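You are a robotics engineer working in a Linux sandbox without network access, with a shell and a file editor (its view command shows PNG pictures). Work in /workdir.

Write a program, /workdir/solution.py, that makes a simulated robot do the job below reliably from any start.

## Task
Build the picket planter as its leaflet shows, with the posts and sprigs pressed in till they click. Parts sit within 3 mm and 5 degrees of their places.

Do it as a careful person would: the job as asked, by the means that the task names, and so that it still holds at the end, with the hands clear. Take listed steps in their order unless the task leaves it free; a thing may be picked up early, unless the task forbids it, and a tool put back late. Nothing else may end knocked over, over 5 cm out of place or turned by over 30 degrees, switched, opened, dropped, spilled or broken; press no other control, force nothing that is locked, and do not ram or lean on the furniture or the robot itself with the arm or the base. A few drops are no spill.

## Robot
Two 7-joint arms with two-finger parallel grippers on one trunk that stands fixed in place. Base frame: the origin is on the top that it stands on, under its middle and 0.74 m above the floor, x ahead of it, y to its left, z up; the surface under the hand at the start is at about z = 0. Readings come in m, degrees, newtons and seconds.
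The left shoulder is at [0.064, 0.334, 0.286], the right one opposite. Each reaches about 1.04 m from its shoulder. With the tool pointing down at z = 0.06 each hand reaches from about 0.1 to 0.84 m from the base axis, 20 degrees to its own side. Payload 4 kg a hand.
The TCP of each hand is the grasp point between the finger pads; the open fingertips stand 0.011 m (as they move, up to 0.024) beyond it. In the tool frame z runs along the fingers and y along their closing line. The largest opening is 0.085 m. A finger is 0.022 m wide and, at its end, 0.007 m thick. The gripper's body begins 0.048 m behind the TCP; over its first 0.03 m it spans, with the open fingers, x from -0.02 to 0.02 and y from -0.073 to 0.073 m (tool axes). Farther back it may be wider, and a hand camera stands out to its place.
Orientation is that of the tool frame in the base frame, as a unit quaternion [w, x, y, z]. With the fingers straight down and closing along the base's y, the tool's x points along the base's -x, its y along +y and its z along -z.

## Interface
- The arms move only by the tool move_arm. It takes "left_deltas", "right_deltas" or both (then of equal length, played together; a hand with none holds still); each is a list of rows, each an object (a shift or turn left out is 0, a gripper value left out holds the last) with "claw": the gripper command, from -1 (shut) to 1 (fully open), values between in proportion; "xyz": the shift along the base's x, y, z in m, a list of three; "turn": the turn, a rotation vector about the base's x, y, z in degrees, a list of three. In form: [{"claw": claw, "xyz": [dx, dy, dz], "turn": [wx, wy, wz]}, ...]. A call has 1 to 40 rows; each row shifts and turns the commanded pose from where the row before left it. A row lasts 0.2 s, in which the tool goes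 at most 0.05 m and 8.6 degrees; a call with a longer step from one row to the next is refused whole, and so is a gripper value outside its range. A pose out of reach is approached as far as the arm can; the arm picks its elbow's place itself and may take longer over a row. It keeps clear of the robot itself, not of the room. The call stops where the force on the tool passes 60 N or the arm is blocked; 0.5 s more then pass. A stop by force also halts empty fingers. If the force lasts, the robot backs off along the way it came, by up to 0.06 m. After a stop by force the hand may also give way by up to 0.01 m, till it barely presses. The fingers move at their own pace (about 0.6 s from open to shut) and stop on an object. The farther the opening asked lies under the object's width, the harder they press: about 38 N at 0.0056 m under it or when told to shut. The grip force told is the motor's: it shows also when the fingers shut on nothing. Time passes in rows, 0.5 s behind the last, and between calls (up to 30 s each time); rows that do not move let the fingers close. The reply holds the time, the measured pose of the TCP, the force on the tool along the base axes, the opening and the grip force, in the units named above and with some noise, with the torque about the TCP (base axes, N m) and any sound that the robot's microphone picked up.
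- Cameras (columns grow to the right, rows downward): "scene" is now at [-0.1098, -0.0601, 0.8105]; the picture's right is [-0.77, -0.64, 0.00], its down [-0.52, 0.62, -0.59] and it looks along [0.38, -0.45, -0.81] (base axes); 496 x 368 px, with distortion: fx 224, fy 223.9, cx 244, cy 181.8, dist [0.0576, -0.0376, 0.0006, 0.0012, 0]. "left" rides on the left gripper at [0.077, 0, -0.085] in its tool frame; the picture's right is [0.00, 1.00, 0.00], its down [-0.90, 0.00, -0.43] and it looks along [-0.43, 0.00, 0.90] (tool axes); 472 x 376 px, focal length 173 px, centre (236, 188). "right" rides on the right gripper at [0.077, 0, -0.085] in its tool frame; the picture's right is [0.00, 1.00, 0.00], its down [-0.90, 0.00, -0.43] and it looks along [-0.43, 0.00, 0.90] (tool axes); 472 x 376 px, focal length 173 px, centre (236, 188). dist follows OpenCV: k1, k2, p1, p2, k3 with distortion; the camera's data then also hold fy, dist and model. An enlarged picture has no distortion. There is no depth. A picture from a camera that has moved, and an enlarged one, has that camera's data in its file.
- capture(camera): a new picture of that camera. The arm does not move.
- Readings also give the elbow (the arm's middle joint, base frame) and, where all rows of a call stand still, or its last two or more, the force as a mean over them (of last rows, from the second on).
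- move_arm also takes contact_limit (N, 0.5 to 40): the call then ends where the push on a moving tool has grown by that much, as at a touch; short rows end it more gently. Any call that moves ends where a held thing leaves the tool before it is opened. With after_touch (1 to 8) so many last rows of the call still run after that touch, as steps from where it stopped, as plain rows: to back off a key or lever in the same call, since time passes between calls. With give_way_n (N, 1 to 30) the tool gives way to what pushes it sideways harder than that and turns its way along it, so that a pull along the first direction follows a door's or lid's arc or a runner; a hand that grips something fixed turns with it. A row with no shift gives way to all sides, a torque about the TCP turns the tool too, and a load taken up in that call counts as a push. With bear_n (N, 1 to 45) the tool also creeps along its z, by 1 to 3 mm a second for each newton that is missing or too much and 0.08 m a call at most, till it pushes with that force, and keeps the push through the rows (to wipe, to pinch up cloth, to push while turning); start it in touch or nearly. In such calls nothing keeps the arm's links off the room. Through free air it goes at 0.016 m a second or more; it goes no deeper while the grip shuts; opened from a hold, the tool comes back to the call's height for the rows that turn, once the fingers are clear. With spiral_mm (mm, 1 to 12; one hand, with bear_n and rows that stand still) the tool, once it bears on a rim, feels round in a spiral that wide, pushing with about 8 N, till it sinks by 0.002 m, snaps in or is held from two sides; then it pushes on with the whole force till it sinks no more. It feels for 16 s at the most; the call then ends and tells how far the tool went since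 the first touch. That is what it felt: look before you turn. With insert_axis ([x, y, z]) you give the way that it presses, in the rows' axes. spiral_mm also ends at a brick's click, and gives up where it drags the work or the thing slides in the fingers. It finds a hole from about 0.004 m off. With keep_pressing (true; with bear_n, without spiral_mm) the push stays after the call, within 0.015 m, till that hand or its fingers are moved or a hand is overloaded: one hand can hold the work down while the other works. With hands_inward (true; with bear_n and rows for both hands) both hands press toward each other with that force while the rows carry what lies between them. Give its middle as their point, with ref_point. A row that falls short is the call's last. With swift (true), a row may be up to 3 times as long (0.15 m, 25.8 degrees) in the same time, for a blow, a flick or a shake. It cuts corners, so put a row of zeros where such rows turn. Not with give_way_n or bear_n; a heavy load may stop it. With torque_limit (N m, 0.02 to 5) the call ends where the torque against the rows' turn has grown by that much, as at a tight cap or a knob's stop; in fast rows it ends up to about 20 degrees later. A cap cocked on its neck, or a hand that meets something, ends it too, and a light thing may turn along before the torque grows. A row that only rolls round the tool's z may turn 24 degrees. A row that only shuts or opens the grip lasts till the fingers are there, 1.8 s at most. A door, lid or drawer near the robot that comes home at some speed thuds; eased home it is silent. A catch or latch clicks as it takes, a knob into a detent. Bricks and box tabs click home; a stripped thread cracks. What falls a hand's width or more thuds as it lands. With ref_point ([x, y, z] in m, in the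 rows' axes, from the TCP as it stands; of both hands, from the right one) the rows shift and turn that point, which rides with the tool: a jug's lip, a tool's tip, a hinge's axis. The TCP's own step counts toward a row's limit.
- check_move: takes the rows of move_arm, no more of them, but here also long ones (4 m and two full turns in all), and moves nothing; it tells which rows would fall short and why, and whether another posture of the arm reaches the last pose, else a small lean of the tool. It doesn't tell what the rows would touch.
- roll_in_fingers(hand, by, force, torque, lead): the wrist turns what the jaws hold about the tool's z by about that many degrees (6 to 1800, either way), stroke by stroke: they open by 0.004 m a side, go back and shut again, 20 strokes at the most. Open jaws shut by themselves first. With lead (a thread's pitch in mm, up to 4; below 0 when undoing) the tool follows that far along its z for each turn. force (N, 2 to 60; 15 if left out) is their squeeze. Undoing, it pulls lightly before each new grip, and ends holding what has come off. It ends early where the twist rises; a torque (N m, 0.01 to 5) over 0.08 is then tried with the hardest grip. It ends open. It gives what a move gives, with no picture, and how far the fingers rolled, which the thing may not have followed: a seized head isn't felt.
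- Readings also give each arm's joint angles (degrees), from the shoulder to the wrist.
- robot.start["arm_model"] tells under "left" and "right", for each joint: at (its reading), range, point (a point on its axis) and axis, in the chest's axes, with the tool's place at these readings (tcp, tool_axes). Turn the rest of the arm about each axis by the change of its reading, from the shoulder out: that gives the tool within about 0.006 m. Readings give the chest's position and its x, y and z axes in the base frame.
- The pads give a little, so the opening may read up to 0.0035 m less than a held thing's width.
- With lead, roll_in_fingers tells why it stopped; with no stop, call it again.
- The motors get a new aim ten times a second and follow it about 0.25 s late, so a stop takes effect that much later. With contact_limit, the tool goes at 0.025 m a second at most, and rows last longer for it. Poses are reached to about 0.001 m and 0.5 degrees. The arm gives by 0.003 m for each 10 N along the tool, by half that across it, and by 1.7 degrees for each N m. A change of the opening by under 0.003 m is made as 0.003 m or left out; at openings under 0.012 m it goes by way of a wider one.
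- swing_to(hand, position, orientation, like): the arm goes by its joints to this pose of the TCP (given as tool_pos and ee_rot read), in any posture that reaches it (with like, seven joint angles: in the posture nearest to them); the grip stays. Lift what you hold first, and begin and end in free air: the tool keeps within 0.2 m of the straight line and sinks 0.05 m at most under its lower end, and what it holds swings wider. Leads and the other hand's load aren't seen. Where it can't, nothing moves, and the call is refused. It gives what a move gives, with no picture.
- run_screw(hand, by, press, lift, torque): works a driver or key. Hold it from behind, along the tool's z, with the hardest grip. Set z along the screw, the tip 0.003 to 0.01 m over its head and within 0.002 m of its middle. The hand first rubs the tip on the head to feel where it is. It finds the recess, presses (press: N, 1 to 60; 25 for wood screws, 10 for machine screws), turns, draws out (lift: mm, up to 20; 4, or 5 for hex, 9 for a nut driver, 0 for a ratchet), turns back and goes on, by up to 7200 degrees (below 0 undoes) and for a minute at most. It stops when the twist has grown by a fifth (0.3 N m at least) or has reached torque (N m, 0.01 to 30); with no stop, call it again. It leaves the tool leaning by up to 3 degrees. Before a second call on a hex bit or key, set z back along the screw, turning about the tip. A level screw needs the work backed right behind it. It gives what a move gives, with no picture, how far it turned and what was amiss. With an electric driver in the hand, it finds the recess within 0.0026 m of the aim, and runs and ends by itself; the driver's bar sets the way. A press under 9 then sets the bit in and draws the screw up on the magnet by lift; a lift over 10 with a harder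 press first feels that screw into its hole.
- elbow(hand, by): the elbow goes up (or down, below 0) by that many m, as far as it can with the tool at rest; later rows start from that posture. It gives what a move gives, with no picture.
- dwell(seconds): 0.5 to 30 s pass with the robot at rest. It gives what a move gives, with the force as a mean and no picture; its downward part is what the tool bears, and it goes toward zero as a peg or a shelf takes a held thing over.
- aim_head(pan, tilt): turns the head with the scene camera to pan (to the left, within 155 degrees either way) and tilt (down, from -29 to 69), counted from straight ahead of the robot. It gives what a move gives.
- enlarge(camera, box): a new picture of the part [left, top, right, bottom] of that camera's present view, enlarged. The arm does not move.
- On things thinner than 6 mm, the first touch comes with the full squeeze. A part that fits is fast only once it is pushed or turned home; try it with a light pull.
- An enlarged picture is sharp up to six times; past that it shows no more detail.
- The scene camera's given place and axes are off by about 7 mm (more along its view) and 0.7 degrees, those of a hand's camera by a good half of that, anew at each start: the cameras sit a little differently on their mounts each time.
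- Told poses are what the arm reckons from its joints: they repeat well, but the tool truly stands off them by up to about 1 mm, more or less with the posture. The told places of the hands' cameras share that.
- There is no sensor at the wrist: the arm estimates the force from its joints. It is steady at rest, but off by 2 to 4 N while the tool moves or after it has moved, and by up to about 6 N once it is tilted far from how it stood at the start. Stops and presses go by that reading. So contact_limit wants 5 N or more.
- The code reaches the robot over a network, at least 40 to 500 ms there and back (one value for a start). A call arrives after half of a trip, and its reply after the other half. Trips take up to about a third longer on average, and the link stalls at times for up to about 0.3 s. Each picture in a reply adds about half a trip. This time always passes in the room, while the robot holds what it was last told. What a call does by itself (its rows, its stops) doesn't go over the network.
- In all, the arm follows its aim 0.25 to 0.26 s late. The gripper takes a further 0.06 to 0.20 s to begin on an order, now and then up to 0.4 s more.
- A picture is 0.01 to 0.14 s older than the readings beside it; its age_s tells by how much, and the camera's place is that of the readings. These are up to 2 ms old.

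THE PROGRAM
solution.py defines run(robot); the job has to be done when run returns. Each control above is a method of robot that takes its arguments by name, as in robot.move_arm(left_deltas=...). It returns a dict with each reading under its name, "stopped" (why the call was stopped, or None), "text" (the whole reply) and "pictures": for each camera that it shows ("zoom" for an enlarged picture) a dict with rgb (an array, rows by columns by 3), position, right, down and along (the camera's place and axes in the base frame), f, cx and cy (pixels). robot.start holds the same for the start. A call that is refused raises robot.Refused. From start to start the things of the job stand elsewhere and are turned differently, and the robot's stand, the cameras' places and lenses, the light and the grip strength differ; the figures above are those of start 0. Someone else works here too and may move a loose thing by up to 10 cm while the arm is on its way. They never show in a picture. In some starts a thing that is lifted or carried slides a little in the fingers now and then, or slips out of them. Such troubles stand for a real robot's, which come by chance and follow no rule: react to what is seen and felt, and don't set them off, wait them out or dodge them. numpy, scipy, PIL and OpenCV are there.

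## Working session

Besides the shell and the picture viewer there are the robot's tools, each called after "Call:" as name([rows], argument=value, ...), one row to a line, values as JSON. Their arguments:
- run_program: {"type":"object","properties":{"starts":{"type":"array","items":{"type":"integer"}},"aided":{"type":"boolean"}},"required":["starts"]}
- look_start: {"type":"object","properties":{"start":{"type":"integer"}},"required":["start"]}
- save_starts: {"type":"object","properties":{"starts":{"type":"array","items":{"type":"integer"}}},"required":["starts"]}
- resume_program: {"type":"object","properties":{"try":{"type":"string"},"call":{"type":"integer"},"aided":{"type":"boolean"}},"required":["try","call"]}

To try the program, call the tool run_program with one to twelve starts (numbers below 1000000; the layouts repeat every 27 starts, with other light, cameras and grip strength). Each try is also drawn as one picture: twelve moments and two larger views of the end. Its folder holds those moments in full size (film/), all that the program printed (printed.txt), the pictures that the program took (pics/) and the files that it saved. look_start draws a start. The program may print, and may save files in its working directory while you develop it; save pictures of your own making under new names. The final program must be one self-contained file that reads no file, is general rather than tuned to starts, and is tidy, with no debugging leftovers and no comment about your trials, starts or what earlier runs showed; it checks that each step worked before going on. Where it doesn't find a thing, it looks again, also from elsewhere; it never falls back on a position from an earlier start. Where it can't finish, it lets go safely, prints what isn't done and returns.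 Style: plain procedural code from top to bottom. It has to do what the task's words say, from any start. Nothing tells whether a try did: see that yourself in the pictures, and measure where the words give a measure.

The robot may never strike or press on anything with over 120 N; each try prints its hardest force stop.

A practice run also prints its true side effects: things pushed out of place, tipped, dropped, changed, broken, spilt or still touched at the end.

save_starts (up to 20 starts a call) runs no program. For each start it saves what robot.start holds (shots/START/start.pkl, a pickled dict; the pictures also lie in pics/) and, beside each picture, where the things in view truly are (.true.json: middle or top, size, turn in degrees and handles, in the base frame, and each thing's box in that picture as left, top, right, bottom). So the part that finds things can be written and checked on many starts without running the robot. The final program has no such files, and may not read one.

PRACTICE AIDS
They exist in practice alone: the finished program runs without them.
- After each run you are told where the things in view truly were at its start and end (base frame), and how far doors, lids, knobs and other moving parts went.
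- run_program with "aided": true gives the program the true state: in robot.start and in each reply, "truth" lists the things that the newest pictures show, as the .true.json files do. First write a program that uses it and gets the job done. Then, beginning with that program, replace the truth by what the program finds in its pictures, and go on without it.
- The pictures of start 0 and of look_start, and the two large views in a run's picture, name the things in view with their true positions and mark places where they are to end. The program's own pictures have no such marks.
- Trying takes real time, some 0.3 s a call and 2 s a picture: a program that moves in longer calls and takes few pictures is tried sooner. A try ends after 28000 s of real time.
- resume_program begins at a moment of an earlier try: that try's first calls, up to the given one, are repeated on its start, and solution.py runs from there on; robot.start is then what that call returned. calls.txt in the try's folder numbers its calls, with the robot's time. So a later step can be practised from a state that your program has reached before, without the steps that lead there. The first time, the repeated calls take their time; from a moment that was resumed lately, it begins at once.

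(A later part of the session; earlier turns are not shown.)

```bash
cd /workdir && cat parts/00_head.py parts/30_move.py parts/40_cam.py
```

```text
"""Builds the picket planter: four posts, four fence panels, then seven sprigs."""
import itertools

import cv2
import numpy as np
from scipy import ndimage
from scipy.optimize import least_squares
from scipy.spatial import ConvexHull
from scipy.spatial.distance import cdist
from scipy.spatial.transform import Rotation

HANDS = ("left", "right")
OTHER = {"left": "right", "right": "left"}
X, Y, Z = np.eye(3)
DOWN = np.diag([-1.0, 1.0, -1.0])


class Trouble(Exception):
    """A step did not work; the message says what was seen or felt."""


# ---------------------------------------------------------------- poses (4 x 4 matrices)

def unit(v):
    v = np.asarray(v, float)
    return v / np.maximum(np.linalg.norm(v, axis=-1, keepdims=True), 1e-12)


def pose(place=(0, 0, 0), rot=np.eye(3)):
    out = np.eye(4)
    out[:3, :3], out[:3, 3] = rot, place
    return out


def turn(axis, degrees):
    return Rotation.from_rotvec(np.multiply(axis, degrees), degrees=True).as_matrix()


def turned(axis, degrees):
    return pose(rot=turn(axis, degrees))


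def inverse(frame):
    return np.linalg.inv(frame)


def carry(frame, points):
    return np.asarray(points, float) @ frame[:3, :3].T + frame[:3, 3]


def shifted(frame, by):
    return pose(frame[:3, 3] + by, frame[:3, :3])


def nudged(frame, step):
    """The frame, shifted (m) and turned (rad) about its own axes."""
    return frame @ pose(step[:3], Rotation.from_rotvec(step[3:]).as_matrix())


def rotation_between(rot_from, rot_to):
    return Rotation.from_matrix(rot_to @ rot_from.T).as_rotvec(degrees=True)


def axes_along(z, x_hint):
    z = unit(z)
    if np.linalg.norm(np.cross(z, x_hint)) < 1e-3:
        x_hint = np.roll(x_hint, 1)
    y = unit(np.cross(z, x_hint))
    return np.column_stack([np.cross(y, z), y, z])


def heading(vector):
    return np.degrees(np.arctan2(vector[1], vector[0]))


def angle_between(a, b):
    return np.degrees(np.arccos(np.clip(unit(a) @ unit(b), -1, 1)))


# ---------------------------------------------------------------- moving

def command(job, control, **arguments):
    """Calls one of the robot's controls and keeps its readings."""
    reply = getattr(job["robot"], control)(**arguments)
    job["readings"].update({key: value for key, value in reply.items() if key.startswith(HANDS)})
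    job["clicked"] |= "snap" in str(reply.get("heard"))
    if "left the tool" in str(reply.get("stopped")) and holding_hand(job):
        command(job, "dwell", seconds=1.5)
        raise Trouble("the part has left the fingers")
    return reply


def tool_pose(job, hand):
    w, x, y, z = job["readings"][hand + "_ee_rot"]
    return pose(job["readings"][hand + "_tool_pos"], Rotation.from_quat([x, y, z, w]).as_matrix())


def joint_angles(job, hand):
    return np.array(job["readings"][hand + "_joint angles"], float)


def opening(job, hand):
    return job["readings"][hand + "_opening"]


def force(job, hand):
    return np.array(job["readings"][hand + "_contact_force"])


def carried_balls(job, hand):
    """The fingers and what they hold, roughly, in the tool frame."""
    balls = rough_finger_balls(opening(job, hand))
    held = job["held"][hand]
    return balls if held is None else np.vstack([balls, place_balls(held["grip"], MODELS[held["kind"]]["balls"])])


def other_arm(job, hand):
    other = OTHER[hand]
    return arm_solids(job["arms"][other], joint_angles(job, other), carried_balls(job, other))


def columns(job):
    return [solid for arm in job["arms"].values() for solid in column(arm)]


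def crowds_other_arm(job, hand, tools, width, least=0.015):
    """Whether the hand, at these poses, is so near the other arm's shoulder that the robot won't swing that arm."""
    return gaps(place_balls(tools, hand_balls(width)), column(job["arms"][OTHER[hand]])).min(-1) < least


def variety(job, count):
    """Chance costs that grow with each trouble, so that a step that failed is tried in another way."""
    return job["rng"].uniform(0, min(0.35 * job["troubles"], 1.2), count)


def swing_once(job, hand, joints):
    target = forward(job["arms"][hand], joints[None])[0][0]
    x, y, z, w = Rotation.from_matrix(target[:3, :3]).as_quat().tolist()
    reply = command(job, "swing_to", hand=hand, position=target[:3, 3].tolist(), orientation=[w, x, y, z], like=joints.tolist())
    job["aim"][hand] = tool_pose(job, hand) if reply["stopped"] else target
    if reply["stopped"]:
        raise Trouble(f"the {hand} arm was stopped on its way: {reply['stopped']}")


def is_plain_swing(arm, start, end):
    """Whether the robot takes this joint move as it is: the tool keeps near its line, and nothing sinks much on the way."""
    tools, points, _ = forward(arm, np.linspace(start, end, 11))
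    places, heights = tools[:, :3, 3], points[:, [3, 5], 2]
    first, last = places[0, 2], places[-1, 2]
    stray = np.linalg.norm(places - np.linspace(places[0], places[-1], 11), axis=1).max()
    sink = np.minimum(heights[0] - max(first - last, 0), last + 0.15) - heights
    return stray < 0.12 and places[:, 2].min() > min(first, last) - 0.03 and sink.max() < 0.04


def swing_straight(job, hand, goal):
    """A straight joint move, in as many pieces as the robot needs; tells whether the arm kept to it."""
    arm, line = job["arms"][hand], np.linspace(joint_angles(job, hand), goal, 25)[1:]
    longest = len(line)
    while len(line):
        start = joint_angles(job, hand)
        count = next((k for k in range(min(longest, len(line)), 1, -1) if is_plain_swing(arm, start, line[k - 1])), 1)
        try:
            swing_once(job, hand, line[count - 1])
        except job["robot"].Refused:
            if count == 1 or np.abs(line[count - 1] - start).max() < 10:
                return False
            longest = count // 2
            continue
        if np.abs(joint_angles(job, hand) - line[count - 1]).max() > 20:
            return False
        line = line[count:]
    return True


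def swing(job, hand, goals):
    """Takes the arm, on a clear way, to the first of these postures that it can get to."""
    crowding = [side for side in HANDS if crowds_other_arm(job, side, tool_pose(job, side), opening(job, side))]
    if crowding == [OTHER[hand]]:
        park(job, OTHER[hand])
    arm, solids = job["arms"][hand], obstacles(job) + other_arm(job, hand)
    wall_room = arm["points"][3, 1] - ELBOW_RADIUS - (job["edge"] - WALL_GAP)
    for detour, margin in ((0, 0.025), (0, 0.015), (15, 0.02), (30, 0.015), (45, 0.01)):
        for goal in goals:
            start, balls = joint_angles(job, hand), carried_balls(job, hand)
            stops = [start, goal]
            if detour:
                stops.insert(1, roomy_posture(arm, (start + goal) / 2, detour, balls, solids, job["rng"]))
            ways = [find_way(arm, a, b, balls, solids, job["rng"], min(margin, wall_room - 0.005)) for a, b in zip(stops, stops[1:])]
            if None not in ways and all(swing_straight(job, hand, corner) for corner in itertools.chain(*ways)):
                return
    raise Trouble(f"the {hand} arm found no clear way")


def ranked_postures(job, hand, poses, solids=None):
    """Postures for going through the poses, the best and nearest first."""
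    if solids is None:
        solids = obstacles(job) + other_arm(job, hand)
    joints, merit = rate_postures(job["arms"][hand], poses, solids)
    order = np.argsort(np.abs(joints - joint_angles(job, hand)).sum(1) / 1500 - merit)
    return joints[order], merit[order]


def go_to(job, hand, poses, solids=None):
    """Swings to the first pose, in a posture that suits the poses after it."""
    joints, _ = ranked_postures(job, hand, poses, solids)
    swing(job, hand, joints[:5])


def glide(job, hand, target, step=0.03, **options):
    """Moves the tool straight to a pose. job["aim"] follows the pose that the arm is told to hold."""
    start = job["aim"][hand]
    shift, spin = target[:3, 3] - start[:3, 3], rotation_between(start[:3, :3], target[:3, :3])
    count = min(40, len(tool_line(start, target, step, 6)))
    reply = command(job, "move_arm", **{hand + "_deltas": [{"xyz": (shift / count).tolist(), "turn": (spin / count).tolist()}] * count}, **options)
    tool = tool_pose(job, hand)
    if reply["stopped"]:
        share = np.clip((tool[:3, 3] - start[:3, 3]) @ shift / max(shift @ shift, 1e-9), 0, 1)
        target = pose(start[:3, 3] + share * shift, turn(spin, share) @ start[:3, :3])
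    short_by = np.linalg.norm(tool[:3, 3] - target[:3, 3]) - 0.0004 * np.linalg.norm(force(job, hand))
    job["aim"][hand] = tool if short_by > 0.004 else target
    return reply


def travel(job, hand, target, step=0.03, **options):
    """Glides through free air, and checks that the tool got there."""
    reply = glide(job, hand, target, step, **options)
    if reply["stopped"] or job["aim"][hand] is not target:
        raise Trouble(f"the {hand} hand did not get through: {reply['stopped'] or 'out of reach'}")


def creep(job, hand, target):
    """A short move, reckoned from where the tool is measured to be; it makes up for the joints' friction."""
    job["aim"][hand] = tool_pose(job, hand)
    travel(job, hand, target)


def claw_for(width):
    return float(np.clip(2 * width / FULL_OPENING - 1, -1, 1))


def set_fingers(job, hand, width):
    return command(job, "move_arm", **{hand + "_deltas": [{"claw": claw_for(width)}]})


# ---------------------------------------------------------------- cameras
# A view is a picture with its camera: "frame" (x right, y down, z along; in the base frame), f, cx, cy and rgb.

PICTURE = np.array([472, 376])
HAND_F = 172.7
CAMERA_MOUNT = pose((0.077, 0, -0.085), turn(Y, -25.5) @ np.column_stack([Y, -X, Z]))


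def camera_frame(job, hand, tool):
    return tool @ CAMERA_MOUNT @ job["mount_error"][hand]


def make_view(job, camera, picture):
    rot = Rotation.from_matrix(np.column_stack([picture["right"], picture["down"], picture["along"]])).as_matrix()
    told = pose(picture["position"], rot)
    rgb, f, cx, cy = picture["rgb"], picture["f"], picture["cx"], picture["cy"]
    if "dist" in picture:
        lens, plain = (np.array([[f, 0, cx], [0, fy, cy], [0, 0, 1]]) for fy in (picture["fy"], f))
        rgb = cv2.undistort(rgb, lens, np.array(picture["dist"]), None, plain)
    view = {"camera": camera, "told": told, "frame": told @ job["mount_error"][camera], "rgb": rgb, "f": f, "cx": cx, "cy": cy}
    view["free_range"] = free_range(view, robot_balls(job))
    return view


def robot_balls(job):
    """The whole robot, for what it hides."""
    balls = [ball_row((0, 0, 0.06), (-0.14, 0, 0.78), 0.026, 30), ball_row((-0.06, 0, 0.035), (0.065, 0, 0.035), 0.04, 6)]
    for hand, arm in job["arms"].items():
        foot = arm["points"][0] * [1, 1, 0]
        balls += [ball_row(foot, foot + arm["points"][1, 2] * Z, 0.05, 12),
                  arm_balls(arm, joint_angles(job, hand)[None], finger_balls(opening(job, hand)) + [0, 0, 0, 0.001])[0]]
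    return np.vstack(balls)


def free_range(view, balls):
    """For every fourth pixel, how far the camera sees before one of the balls is in the way."""
    height, width = view["rgb"].shape[:2]
    rays = sight(view, np.dstack(np.meshgrid(np.arange(0, width, 4), np.arange(0, height, 4))) + 1.5)
    centres = balls[:, :3] - view["frame"][:3, 3]
    along = rays @ centres.T
    chord = balls[:, 3] ** 2 - (centres ** 2).sum(1) + along ** 2
    entry = along - np.sqrt(np.maximum(chord, 0))
    return np.where((chord > 0) & (entry > 0.012), entry, 9).min(-1).astype(np.float32)


def project(view, points):
    local = (np.asarray(points) - view["frame"][:3, 3]) @ view["frame"][:3, :3]
    return view["f"] * local[..., :2] / np.maximum(local[..., 2:], 1e-3) + [view["cx"], view["cy"]]


def sight(view, pixels):
    """Unit directions from the camera through the pixels."""
    flat = (np.asarray(pixels, float) - [view["cx"], view["cy"]]) / view["f"]
    return unit(np.concatenate([flat, np.ones(flat.shape[:-1] + (1,))], -1) @ view["frame"][:3, :3].T)


def in_picture(view, pixels, border=3):
    height, width = view["rgb"].shape[:2]
    return (np.abs(pixels[..., 0] - width / 2) < width / 2 - border - 1) & (np.abs(pixels[..., 1] - height / 2) < height / 2 - border - 1)


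def lookup(view, points):
    """The rows and columns of the points in a view, and which of them are in the picture and not behind the robot."""
    pixels = project(view, points)
    inside = in_picture(view, pixels, 1)
    columns, rows = np.moveaxis(np.where(inside[..., None], pixels + 0.5, 0).astype(int), -1, 0)
    away = points - view["frame"][:3, 3]
    return rows, columns, inside & (np.einsum("...i,...i", away, away) < view["free_range"][rows // 4, columns // 4] ** 2)


def at_height(view, pixels, height):
    rays, eye = sight(view, pixels), view["frame"][:3, 3]
    return eye + rays * ((height - eye[2]) / np.minimum(rays[..., 2], -1e-3))[..., None]


def enlarged(job, camera, low, high):
    bounds = [int(v) for v in (*np.floor(low), *np.ceil(high))]
    return make_view(job, camera, command(job, "enlarge", camera=camera, box=bounds)["pictures"]["zoom"])


def close_up(job, hand, points, border=0.012):
    """An enlarged picture from a hand's camera that holds these points."""
    wide = {"frame": camera_frame(job, hand, tool_pose(job, hand)), "f": HAND_F, "cx": PICTURE[0] / 2, "cy": PICTURE[1] / 2}
    pixels = np.clip(project(wide, points), 0, PICTURE)
    pad = HAND_F * border / np.linalg.norm(np.mean(points, 0) - wide["frame"][:3, 3])
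    size = PICTURE * np.clip(((np.ptp(pixels, axis=0) + 2 * pad) / PICTURE).max(), 1 / 6, 0.99)
    low = np.clip((pixels.min(0) + pixels.max(0) - size) / 2, 0, PICTURE - size)
    return enlarged(job, hand, low, low + size)


def sample(image, pixels, outside=0):
    """Values of an image at (sub)pixel places."""
    flat = np.clip(np.asarray(pixels, np.float32).reshape(-1, 2), -9, 9999)
    grid = np.zeros((len(flat) // 1000 + 1, 1000, 2), np.float32)
    grid.reshape(-1, 2)[:len(flat)] = flat
    values = cv2.remap(image, grid, None, cv2.INTER_LINEAR, borderValue=(outside,) * 4)
    return values.reshape(-1, *image.shape[2:])[:len(flat)].reshape(*np.shape(pixels)[:-1], *image.shape[2:])


def tints(rgb, blur=0.8):
    """Red over green, green over blue (both as logarithms) and brightness."""
    red, green, blue = np.moveaxis(np.log(cv2.GaussianBlur(rgb.astype(np.float32), (0, 0), blur) + 6), -1, 0)
    return red - green, green - blue, (red + green + blue) / 3


def aiming_tool(job, hand, eye, target, top, row=-16):
    """The tool pose that puts the hand's camera at eye, with the target that many degrees from the picture's middle."""
    camera = pose(eye, axes_along(target - eye, top) @ np.column_stack([Y, -X, Z]) @ turn(X, row))
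    return camera @ inverse(camera_frame(job, hand, np.eye(4)))


def in_plain_sight(eye, points, solids):
    """Whether no solid lies between the eye and each of the points."""
    points = np.atleast_2d(points)
    path = eye + np.linspace(0.12, 0.93, 22)[:, None, None] * (points - eye)
    return gaps(np.concatenate([path, np.zeros(path.shape[:-1] + (1,))], -1), solids, 0.001).min(0) > 0


def outlooks(job, hand, points, distance, unlike=(), slant=0, toward=(), avoid=(), screens=()):
    """Postures from which the hand's camera sees the points, best first.

    The view is wanted at about `slant` degrees from the vertical, or else from one of the directions `toward`,
    well apart from the views in `unlike`, past the solids in `screens`, and with the arm clear of those in `avoid`."""
    arm, target = job["arms"][hand], np.mean(points, 0)
    blinds = other_arm(job, hand) + column(arm) + POLE + list(screens)
    solids = obstacles(job) + other_arm(job, hand) + list(avoid)
    own_balls = np.vstack([WRIST_BALLS, carried_balls(job, hand)])
    choices = []
    for tilt, around in [(0, 0)] + [(t, a + t) for t in (13, 26, 39, 52, 65) for a in range(0, 360, 45 if t < 20 else 30)]:
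        way = turn(Z, around) @ turn(Y, tilt) @ Z
        if any(angle_between(way, view["frame"][:3, 3] - target) < 22 for view in unlike):
            continue
        amiss = min((angle_between(way, wish) for wish in toward), default=abs(tilt - slant))
        if amiss > 50:
            continue
        for stretch in (1, 1.25, 1.6):
            eye = target + stretch * distance * way
            hidden = 1 - in_plain_sight(eye, points, blinds).mean()
            for top in range(0, 360, 45):
                choices.append((amiss / 45 + 0.8 * (stretch - 1) + 4 * hidden, eye, turn(Z, top) @ X))
    tools = np.array([aiming_tool(job, hand, eye, target, top) for _, eye, top in choices])
    costs = np.array([cost for cost, _, _ in choices]) + 2 * variety(job, len(choices))
    now = tool_pose(job, hand)
    costs += np.degrees(Rotation.from_matrix(tools[:, :3, :3] @ now[:3, :3].T).magnitude()) / 600
    for view in unlike:
        if view["camera"] == hand:
            costs += 0.5 * np.maximum(0, tools[:, :3, 1] @ view["frame"][:3, 0]) ** 2
    clear = gaps(place_balls(tools, own_balls), solids + column(arm)).min(1) > 0.02
    found = []
    for k in np.flatnonzero(clear)[np.argsort(costs[clear])]:
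        if len(found) >= 4 and costs[k] - 0.9 > sorted(cost for cost, _ in found)[0] or len(found) >= 25:
            break
        joints, merit = ranked_postures(job, hand, [tools[k]], solids)
        for q, worth in zip(joints[:2], merit):
            links = arm_solids(arm, q, np.empty((0, 4)))[2:4]
            hidden = 1 - in_plain_sight(choices[k][1], points, links).mean()
            found.append((costs[k] - worth + 4 * hidden + np.abs(q - joint_angles(job, hand)).sum() / 1500, q))
    return sorted(found, key=lambda choice: choice[0])


def look_at(job, hand, points, distance, **wishes):
    """Brings a hand's camera to where it sees the points, and takes an enlarged picture of them."""
    swing(job, hand, [joints for _, joints in outlooks(job, hand, points, distance, **wishes)[:5]])
    return close_up(job, hand, points)


def patch(centre, radius, height=0.0):
    """Points that outline a round patch, for aiming a camera."""
    ring = [np.add(centre, radius * turn(Z, a) @ X) for a in range(0, 360, 45)]
    return np.array(ring + [np.add(centre, height * Z), np.subtract(centre, height * Z)])
```

```bash
cd /workdir && cat parts/42_colour.py parts/44_fit.py
```

```text
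# ---------------------------------------------------------------- finding things by colour
# Samples are rows of x, y, z (in a thing's own frame), colour and weight.

LEAF, FRUIT, WHITE, STEM, FOAM, WOOD, NO_STEM, NO_WHITE, HOLLOW = range(9)
WOOD_TINT = (0.23, 0.34)


def ramp(values, start, end):
    return np.clip((values - start) / (end - start), 0, 1)


def colour_masks(view):
    """For each colour, how much each pixel is like it. The table's wood tells the camera's colour cast."""
    if "colours" not in view:
        red, green, bright = tints(view["rgb"], 0.7)
        wood = is_wood(view["rgb"])
        if wood.mean() > 0.1:
            red = red - np.clip(np.median(red[wood]) - WOOD_TINT[0], -0.1, 0.1)
            green = green - np.clip(np.median(green[wood]) - WOOD_TINT[1], -0.1, 0.1)
        stem = ramp(red, 0.13, 0.06) * ramp(red, -0.16, -0.1) * ramp(green, 0.1, 0.19)
        white = ramp(np.abs(red + 0.01), 0.12, 0.08) * ramp(np.abs(green), 0.22, 0.14) * ramp(bright, 3.7, 4.1)
        view["colours"] = np.float32([
            ramp(green - red, 0.6, 0.9) * ramp(red, -0.12, -0.22),
            ramp(red, 0.36, 0.48) * ramp(red + green, 0.9, 1.2),
            white,
            stem,
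            ramp(red, -0.08, -0.13) * ramp(green, 0.03, 0.1) * ramp(green - red, 0.9, 0.65),
            ramp(red, 0.06, 0.13) * ramp(red, 0.48, 0.38) * ramp(green, 0.06, 0.16),
            1 - stem,
            1 - white,
            ramp(cv2.GaussianBlur(bright, (0, 0), 7) - bright, 0.3, 0.7)])
    return view["colours"]


def colour_votes(views, points, colours):
    """How well the points show their colours, as a mean over the views that see them; 0.3 where none does."""
    total, count = 0.09, 0.3
    for view in views:
        rows, columns, seen = lookup(view, points)
        total, count = total + seen * colour_masks(view)[colours, rows, columns], count + seen
    return total / count


def samples_of(colour, weight, points):
    return np.column_stack([points, np.full(len(points), colour), np.full(len(points), weight / len(points))])


def colour_scores(views, frames, samples):
    points = samples[:, :3] @ np.swapaxes(frames[..., :3, :3], -1, -2) + frames[..., None, :3, 3]
    return colour_votes(views, points, samples[:, 3].astype(int)) @ samples[:, 4] / samples[:, 4].sum()


def varied(basis, frame, steps):
    """The frame, moved by rows of shifts (m) and turns (rad) in the basis's axes."""
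    moves = np.tile(np.eye(4), (len(steps), 1, 1))
    moves[:, :3, 3], moves[:, :3, :3] = steps[:, :3], Rotation.from_rotvec(steps[:, 3:]).as_matrix()
    return basis @ moves @ inverse(basis) @ frame


def in_steps(spread):
    """Three shifts (mm) and three turns (degrees) as metres and radians."""
    return np.maximum(np.multiply(spread, [1e-3] * 3 + [np.pi / 180] * 3), 1e-6)


def climb(score, frame, spread, pivot=(0, 0, 0), tries=250):
    """The frame with the best score near the given one, by ever finer random trials, and that score."""
    rng = np.random.default_rng(2)
    for shrink in (1, 0.7, 0.45, 0.3, 0.2, 0.12):
        steps = np.vstack([np.zeros(6), rng.uniform(-1, 1, (tries, 6)) * in_steps(spread) * shrink])
        frames = varied(frame @ pose(pivot), frame, steps)
        scores = score(frames)
        frame = frames[scores.argmax()]
    return frame, scores.max()


def peaks(grid, values, least, apart, count):
    """The places of the highest values on a grid, at some distance from each other."""
    places, values = grid[values > least], values[values > least]
    found = []
    while len(values) and len(found) < count:
        found.append(places[values.argmax()])
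        far = np.linalg.norm(places - found[-1], axis=1) > apart
        places, values = places[far], values[far]
    return found

# ---------------------------------------------------------------- fitting shapes to pictures
# A shape has convex "pieces" (plane equations), sharp "edges" (points with their directions) and "turned" profiles.

DIRECTIONS = 8
GOOD_FIT = 0.33


def planes_of(corners):
    equations = ConvexHull(corners).equations
    return equations[np.unique(equations.round(6), axis=0, return_index=True)[1]]


def corners_of(low, high):
    return np.array(list(itertools.product(*zip(low, high))))


def line_points(start, end, spacing=0.001):
    count = max(1, int(np.linalg.norm(np.subtract(end, start)) / spacing))
    shares = (np.arange(count)[:, None] + 0.5) / count
    return np.hstack([start + shares * np.subtract(end, start), np.tile(unit(np.subtract(end, start)), (count, 1))])


def circle_points(centre, radius, count=24):
    angles = np.arange(count) * 2 * np.pi / count
    out = np.column_stack([np.cos(angles), np.sin(angles), 0 * angles])
    return np.hstack([centre + radius * out, np.cross(Z, out)])


def depth_in(points, pieces):
    """How deep the points lie in the nearest piece; below zero outside all of them."""
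    return np.max([-(points @ planes[:, :3].T + planes[:, 3]).max(-1) for planes in pieces], 0)


def faceted_shape(corner_sets, marks=()):
    """A shape made of convex pieces, with the creases of their union and any further marks as its edges."""
    pieces, edges = [planes_of(corners) for corners in corner_sets], []
    for corners, planes in zip(corner_sets, pieces):
        on_plane = np.abs(corners @ planes[:, :3].T + planes[:, 3]) < 1e-6
        for a, b in itertools.combinations(range(len(corners)), 2):
            if (on_plane[a] & on_plane[b]).sum() >= 2:
                edges.append(line_points(corners[a], corners[b]))
    edges = np.vstack(edges)
    across = unit(np.cross(edges[:, 3:], [0.31, 0.53, 0.79]))
    angles = np.arange(16)[:, None, None] * np.pi / 8
    around = edges[:, :3] + 2e-4 * (np.cos(angles) * across + np.sin(angles) * np.cross(edges[:, 3:], across))
    filled = (depth_in(around, pieces) > -1e-7).sum(0)
    return {"pieces": pieces, "edges": np.vstack([edges[(filled != 8) & (filled < 16)], *marks]), "turned": []}


def limb_points(profile, eye):
    """Where a turned surface (rows of radius and height) ends against its background, as seen from the eye."""
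    angles = np.arange(72)[:, None] * np.pi / 36
    slope = unit(np.gradient(profile, axis=0))
    flat = np.ones_like(angles)
    points = np.stack([profile[:, 0] * np.cos(angles), profile[:, 0] * np.sin(angles), profile[:, 1] * flat], -1)
    normals = np.stack([slope[:, 1] * np.cos(angles), slope[:, 1] * np.sin(angles), -slope[:, 0] * flat], -1)
    skin = np.concatenate([points, normals, ((points - eye) * normals).sum(-1, keepdims=True)], -1)
    limbs = []
    for a, b in ((skin, np.roll(skin, 1, 0)), (skin[:, 1:], skin[:, :-1])):
        crossing = a[..., 6] * b[..., 6] < 0
        a, b = a[crossing], b[crossing]
        limbs.append(a + (b - a) * (a[:, 6] / (a[:, 6] - b[:, 6]))[:, None])
    limbs = np.vstack(limbs)
    return np.hstack([limbs[:, :3], unit(np.cross(limbs[:, 3:6], limbs[:, :3] - eye))])


def hidden_by(points, eye, pieces):
    """Whether any of the convex pieces lies between the points and the eye."""
    hidden = np.zeros(len(points), bool)
    for planes in pieces:
        height, rate = points @ planes[:, :3].T + planes[:, 3] + 1e-4, (eye - points) @ planes[:, :3].T
        crossing = -height / np.where(np.abs(rate) < 1e-12, 1e-12, rate)
        enter, leave = np.where(rate < 0, crossing, 0).max(1), np.where(rate >= 0, crossing, 1).min(1)
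        hidden |= np.maximum(enter, 0) < np.minimum(leave, 1)
    return hidden


def placed_pieces(frame, pieces):
    return [planes @ inverse(frame) for planes in pieces]


def visible_edges(shape, frame, view, hiders=(), spacing=4):
    """The shape's edge points (in its own frame) that the view shows, thinned out evenly."""
    eye = carry(inverse(frame), view["frame"][:3, 3])
    edges = np.vstack([shape["edges"]] + [limb_points(profile, eye) for profile in shape["turned"]])
    edges = edges[np.abs((unit(edges[:, :3] - eye) * edges[:, 3:]).sum(1)) < 0.985]
    edges = edges[lookup(view, carry(frame, edges[:, :3]))[2]]
    edges = edges[~hidden_by(edges[:, :3], eye, shape["pieces"])]
    edges = edges[~hidden_by(carry(frame, edges[:, :3]), view["frame"][:3, 3], list(hiders) + view.get("hiders", []))]
    pixels, normals = edge_pixels(view, frame, edges)
    cells = np.column_stack([pixels // spacing, direction_bins(normals) // 2])
    return edges[np.unique(cells, axis=0, return_index=True)[1]]


def edge_pixels(view, frames, edges):
    """Pixel places and normals of edge points, for one frame or a stack of them."""
    seen = inverse(view["frame"]) @ frames
    rot = np.swapaxes(seen[..., :3, :3], -1, -2)
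    points, ways = edges[:, :3] @ rot + seen[..., None, :3, 3], edges[:, 3:] @ rot
    flat = points[..., :2] / np.maximum(points[..., 2:], 1e-3)
    along = unit(ways[..., :2] - flat * ways[..., 2:])
    return view["f"] * flat + [view["cx"], view["cy"]], along[..., ::-1] * [1, -1]


def direction_bins(normals):
    return np.round(np.arctan2(normals[..., 1], normals[..., 0]) * DIRECTIONS / np.pi).astype(int) % DIRECTIONS


def find_edges(view):
    """Adds to a view its colour slopes and, for each direction, the distance to the nearest edge that runs so."""
    if "slopes" in view:
        return
    image = cv2.GaussianBlur(np.sqrt(view["rgb"].astype(np.float32) + 8) * 20, (0, 0), 1.0)
    gx, gy = cv2.Sobel(image, -1, 1, 0, scale=1 / 8), cv2.Sobel(image, -1, 0, 1, scale=1 / 8)
    tensor = cv2.GaussianBlur(np.dstack([(gx * gx).mean(2), (gx * gy).mean(2), (gy * gy).mean(2)]), (0, 0), 0.6)
    xx, xy, yy = np.moveaxis(tensor, -1, 0)
    strength, angle = np.sqrt(np.hypot(xx - yy, 2 * xy)), 0.5 * np.arctan2(2 * xy, xx - yy)
    pixels = np.dstack(np.meshgrid(np.arange(image.shape[1]), np.arange(image.shape[0])))
    normals = np.dstack([np.cos(angle), np.sin(angle)])
    view["faint"] = max(1.6, 3.0 * float(np.median(strength)))
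    crest = strength > np.maximum(np.maximum(sample(strength, pixels + normals), sample(strength, pixels - normals)), view["faint"])
    view["slopes"], view["edge_distance"] = (gx, gy), np.stack([
        cv2.distanceTransform(np.uint8(~(crest & (np.abs(np.sin(angle - k * np.pi / DIRECTIONS)) < 0.3))), cv2.DIST_L2, 3)
        for k in range(DIRECTIONS)])


def edge_scores(view, frames, edges, slack):
    """For each frame, how many of the edge points lie within about `slack` (m) of a like edge in the picture."""
    pixels, normals = edge_pixels(view, frames, edges)
    inside = in_picture(view, pixels, 0)
    columns, rows = np.moveaxis(np.where(inside[..., None], pixels + 0.5, 0).astype(int), -1, 0)
    distance = view["edge_distance"][direction_bins(normals), rows, columns]
    depth = np.linalg.norm(carry(frames[0], edges[:, :3].mean(0)) - view["frame"][:3, 3])
    return np.where(inside, np.exp(-0.5 * (distance / max(0.9, slack * view["f"] / depth)) ** 2), 0.2).sum(-1)


def match_edges(view, frame, edges, reach):
    """Looks across each edge for its like in the picture: gives the pixels, the normals and which were found."""
    pixels, normals = edge_pixels(view, frame, edges)
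    steps = np.arange(-np.ceil(reach) - 1, np.ceil(reach) + 2)
    spots = pixels[:, None, None] + steps[:, None, None] * normals[:, None, None] \
        + np.array([-1.5, 0, 1.5])[:, None] * (normals[:, ::-1] * [1, -1])[:, None, None]
    gx, gy = (sample(slope, spots).mean(2) for slope in view["slopes"])
    across = np.sqrt(((gx * normals[:, :1, None] + gy * normals[:, 1:, None]) ** 2).mean(-1))
    total = np.sqrt((gx ** 2 + gy ** 2).mean(-1))
    before, here, after = across[:, :-2], across[:, 1:-1], across[:, 2:]
    crest = (here > before) & (here >= after) & (here > 0.8 * view["faint"]) & (here > 0.88 * total[:, 1:-1])
    offsets = steps[1:-1] + 0.5 * (before - after) / np.minimum(before + after - 2 * here, -1e-6)
    worth = crest * np.sqrt(np.minimum(here, 12)) * np.exp(-(np.where(crest, offsets, 0) / reach) ** 2)
    best = np.arange(len(edges)), worth.argmax(1)
    found = worth[best] > 0
    return pixels + np.where(found, offsets[best], 0)[:, None] * normals, normals, found


def polish(shape, frame, views, spread, basis, step, hiders):
    """Pulls the shape's edges onto the pictures' edges; gives the step from the frame and the share of edges that fit."""
    for reach in (4, 3, 2, 1.5, 1.5):
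        frames = varied(basis, frame, step + np.vstack([np.zeros(6), 1e-5 * np.eye(6)]))
        if reach in (4, 2):
            edge_sets = [visible_edges(shape, frames[0], view, hiders) for view in views]
        rows, misses, total = [np.empty((0, 6))], [np.empty(0)], sum(len(edges) for edges in edge_sets)
        for view, edges in zip(views, edge_sets):
            if len(edges):
                targets, normals, found = match_edges(view, frames[0], edges, reach)
                miss = ((edge_pixels(view, frames, edges)[0] - targets) * normals).sum(-1)[:, found]
                rows.append((miss[1:] - miss[0]).T / 1e-5)
                misses.append(miss[0])
        rows, misses = np.vstack(rows) * spread, np.concatenate(misses)
        change = np.zeros(6)
        for _ in range(4):
            weighted = rows.T * (0.15 / (1 + ((misses + rows @ change) / (0.3 * reach)) ** 2))
            change = -np.linalg.solve(weighted @ rows + 3 * np.eye(6), weighted @ misses + 3 * step / spread)
        step = step + change * spread
    return step, (np.abs(misses + rows @ change) < 1.0).sum() / max(total, 30)


def fit_shape(shape, frame, views, spread, basis=None, hiders=(), tries=1500):
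    """The pose near `frame` at which the shape best fits the views, and the share of its edges that fit there.

    `spread` bounds the search: three shifts (mm) and three turns (degrees) in the basis, by default the frame itself."""
    basis = frame if basis is None else basis
    spread = in_steps(spread)
    rng = np.random.default_rng(1)
    for view in views:
        find_edges(view)
    seen = [(view, visible_edges(shape, frame, view, hiders, 7)) for view in views]
    seen = [(view, edges[rng.permutation(len(edges))[:160]]) for view, edges in seen if len(edges)]
    if not seen:
        return frame, 0.0
    points = carry(inverse(basis) @ frame, np.vstack([edges[:, :3] for _, edges in seen]))
    scale = spread * [1, 1, 1, *(np.linalg.norm(np.cross(axis, points), axis=1).mean() for axis in (X, Y, Z))]
    slack = max(scale.max() / 6, 0.0006)
    steps = np.vstack([np.zeros(6), rng.uniform(-1, 1, (tries, 6)) * spread])
    for shrink, kept in ((1, 40), (0.6, 20), (0.35, 10), (0.2, 4)):
        frames = varied(basis, frame, steps)
        order = np.argsort(-sum(edge_scores(view, frames, edges, slack * shrink) for view, edges in seen))
        best = []
        for k in order[:30 * kept]:
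            if len(best) < kept and all(np.abs((steps[k] - other) / spread * scale).max() > max(slack * shrink, 0.001) for other in best):
                best.append(steps[k])
        jitter = np.minimum(slack * shrink / scale, 0.4) * spread
        steps = np.vstack([best, np.repeat(best, 700 // len(best), 0) + rng.normal(size=(700 // len(best) * len(best), 6)) * jitter])
        steps = np.clip(steps, -1.2 * spread, 1.2 * spread)
    step, share = max((polish(shape, frame, views, spread, basis, step, hiders) for step in best), key=lambda fit: fit[1])
    return varied(basis, frame, step[None])[0], share
```

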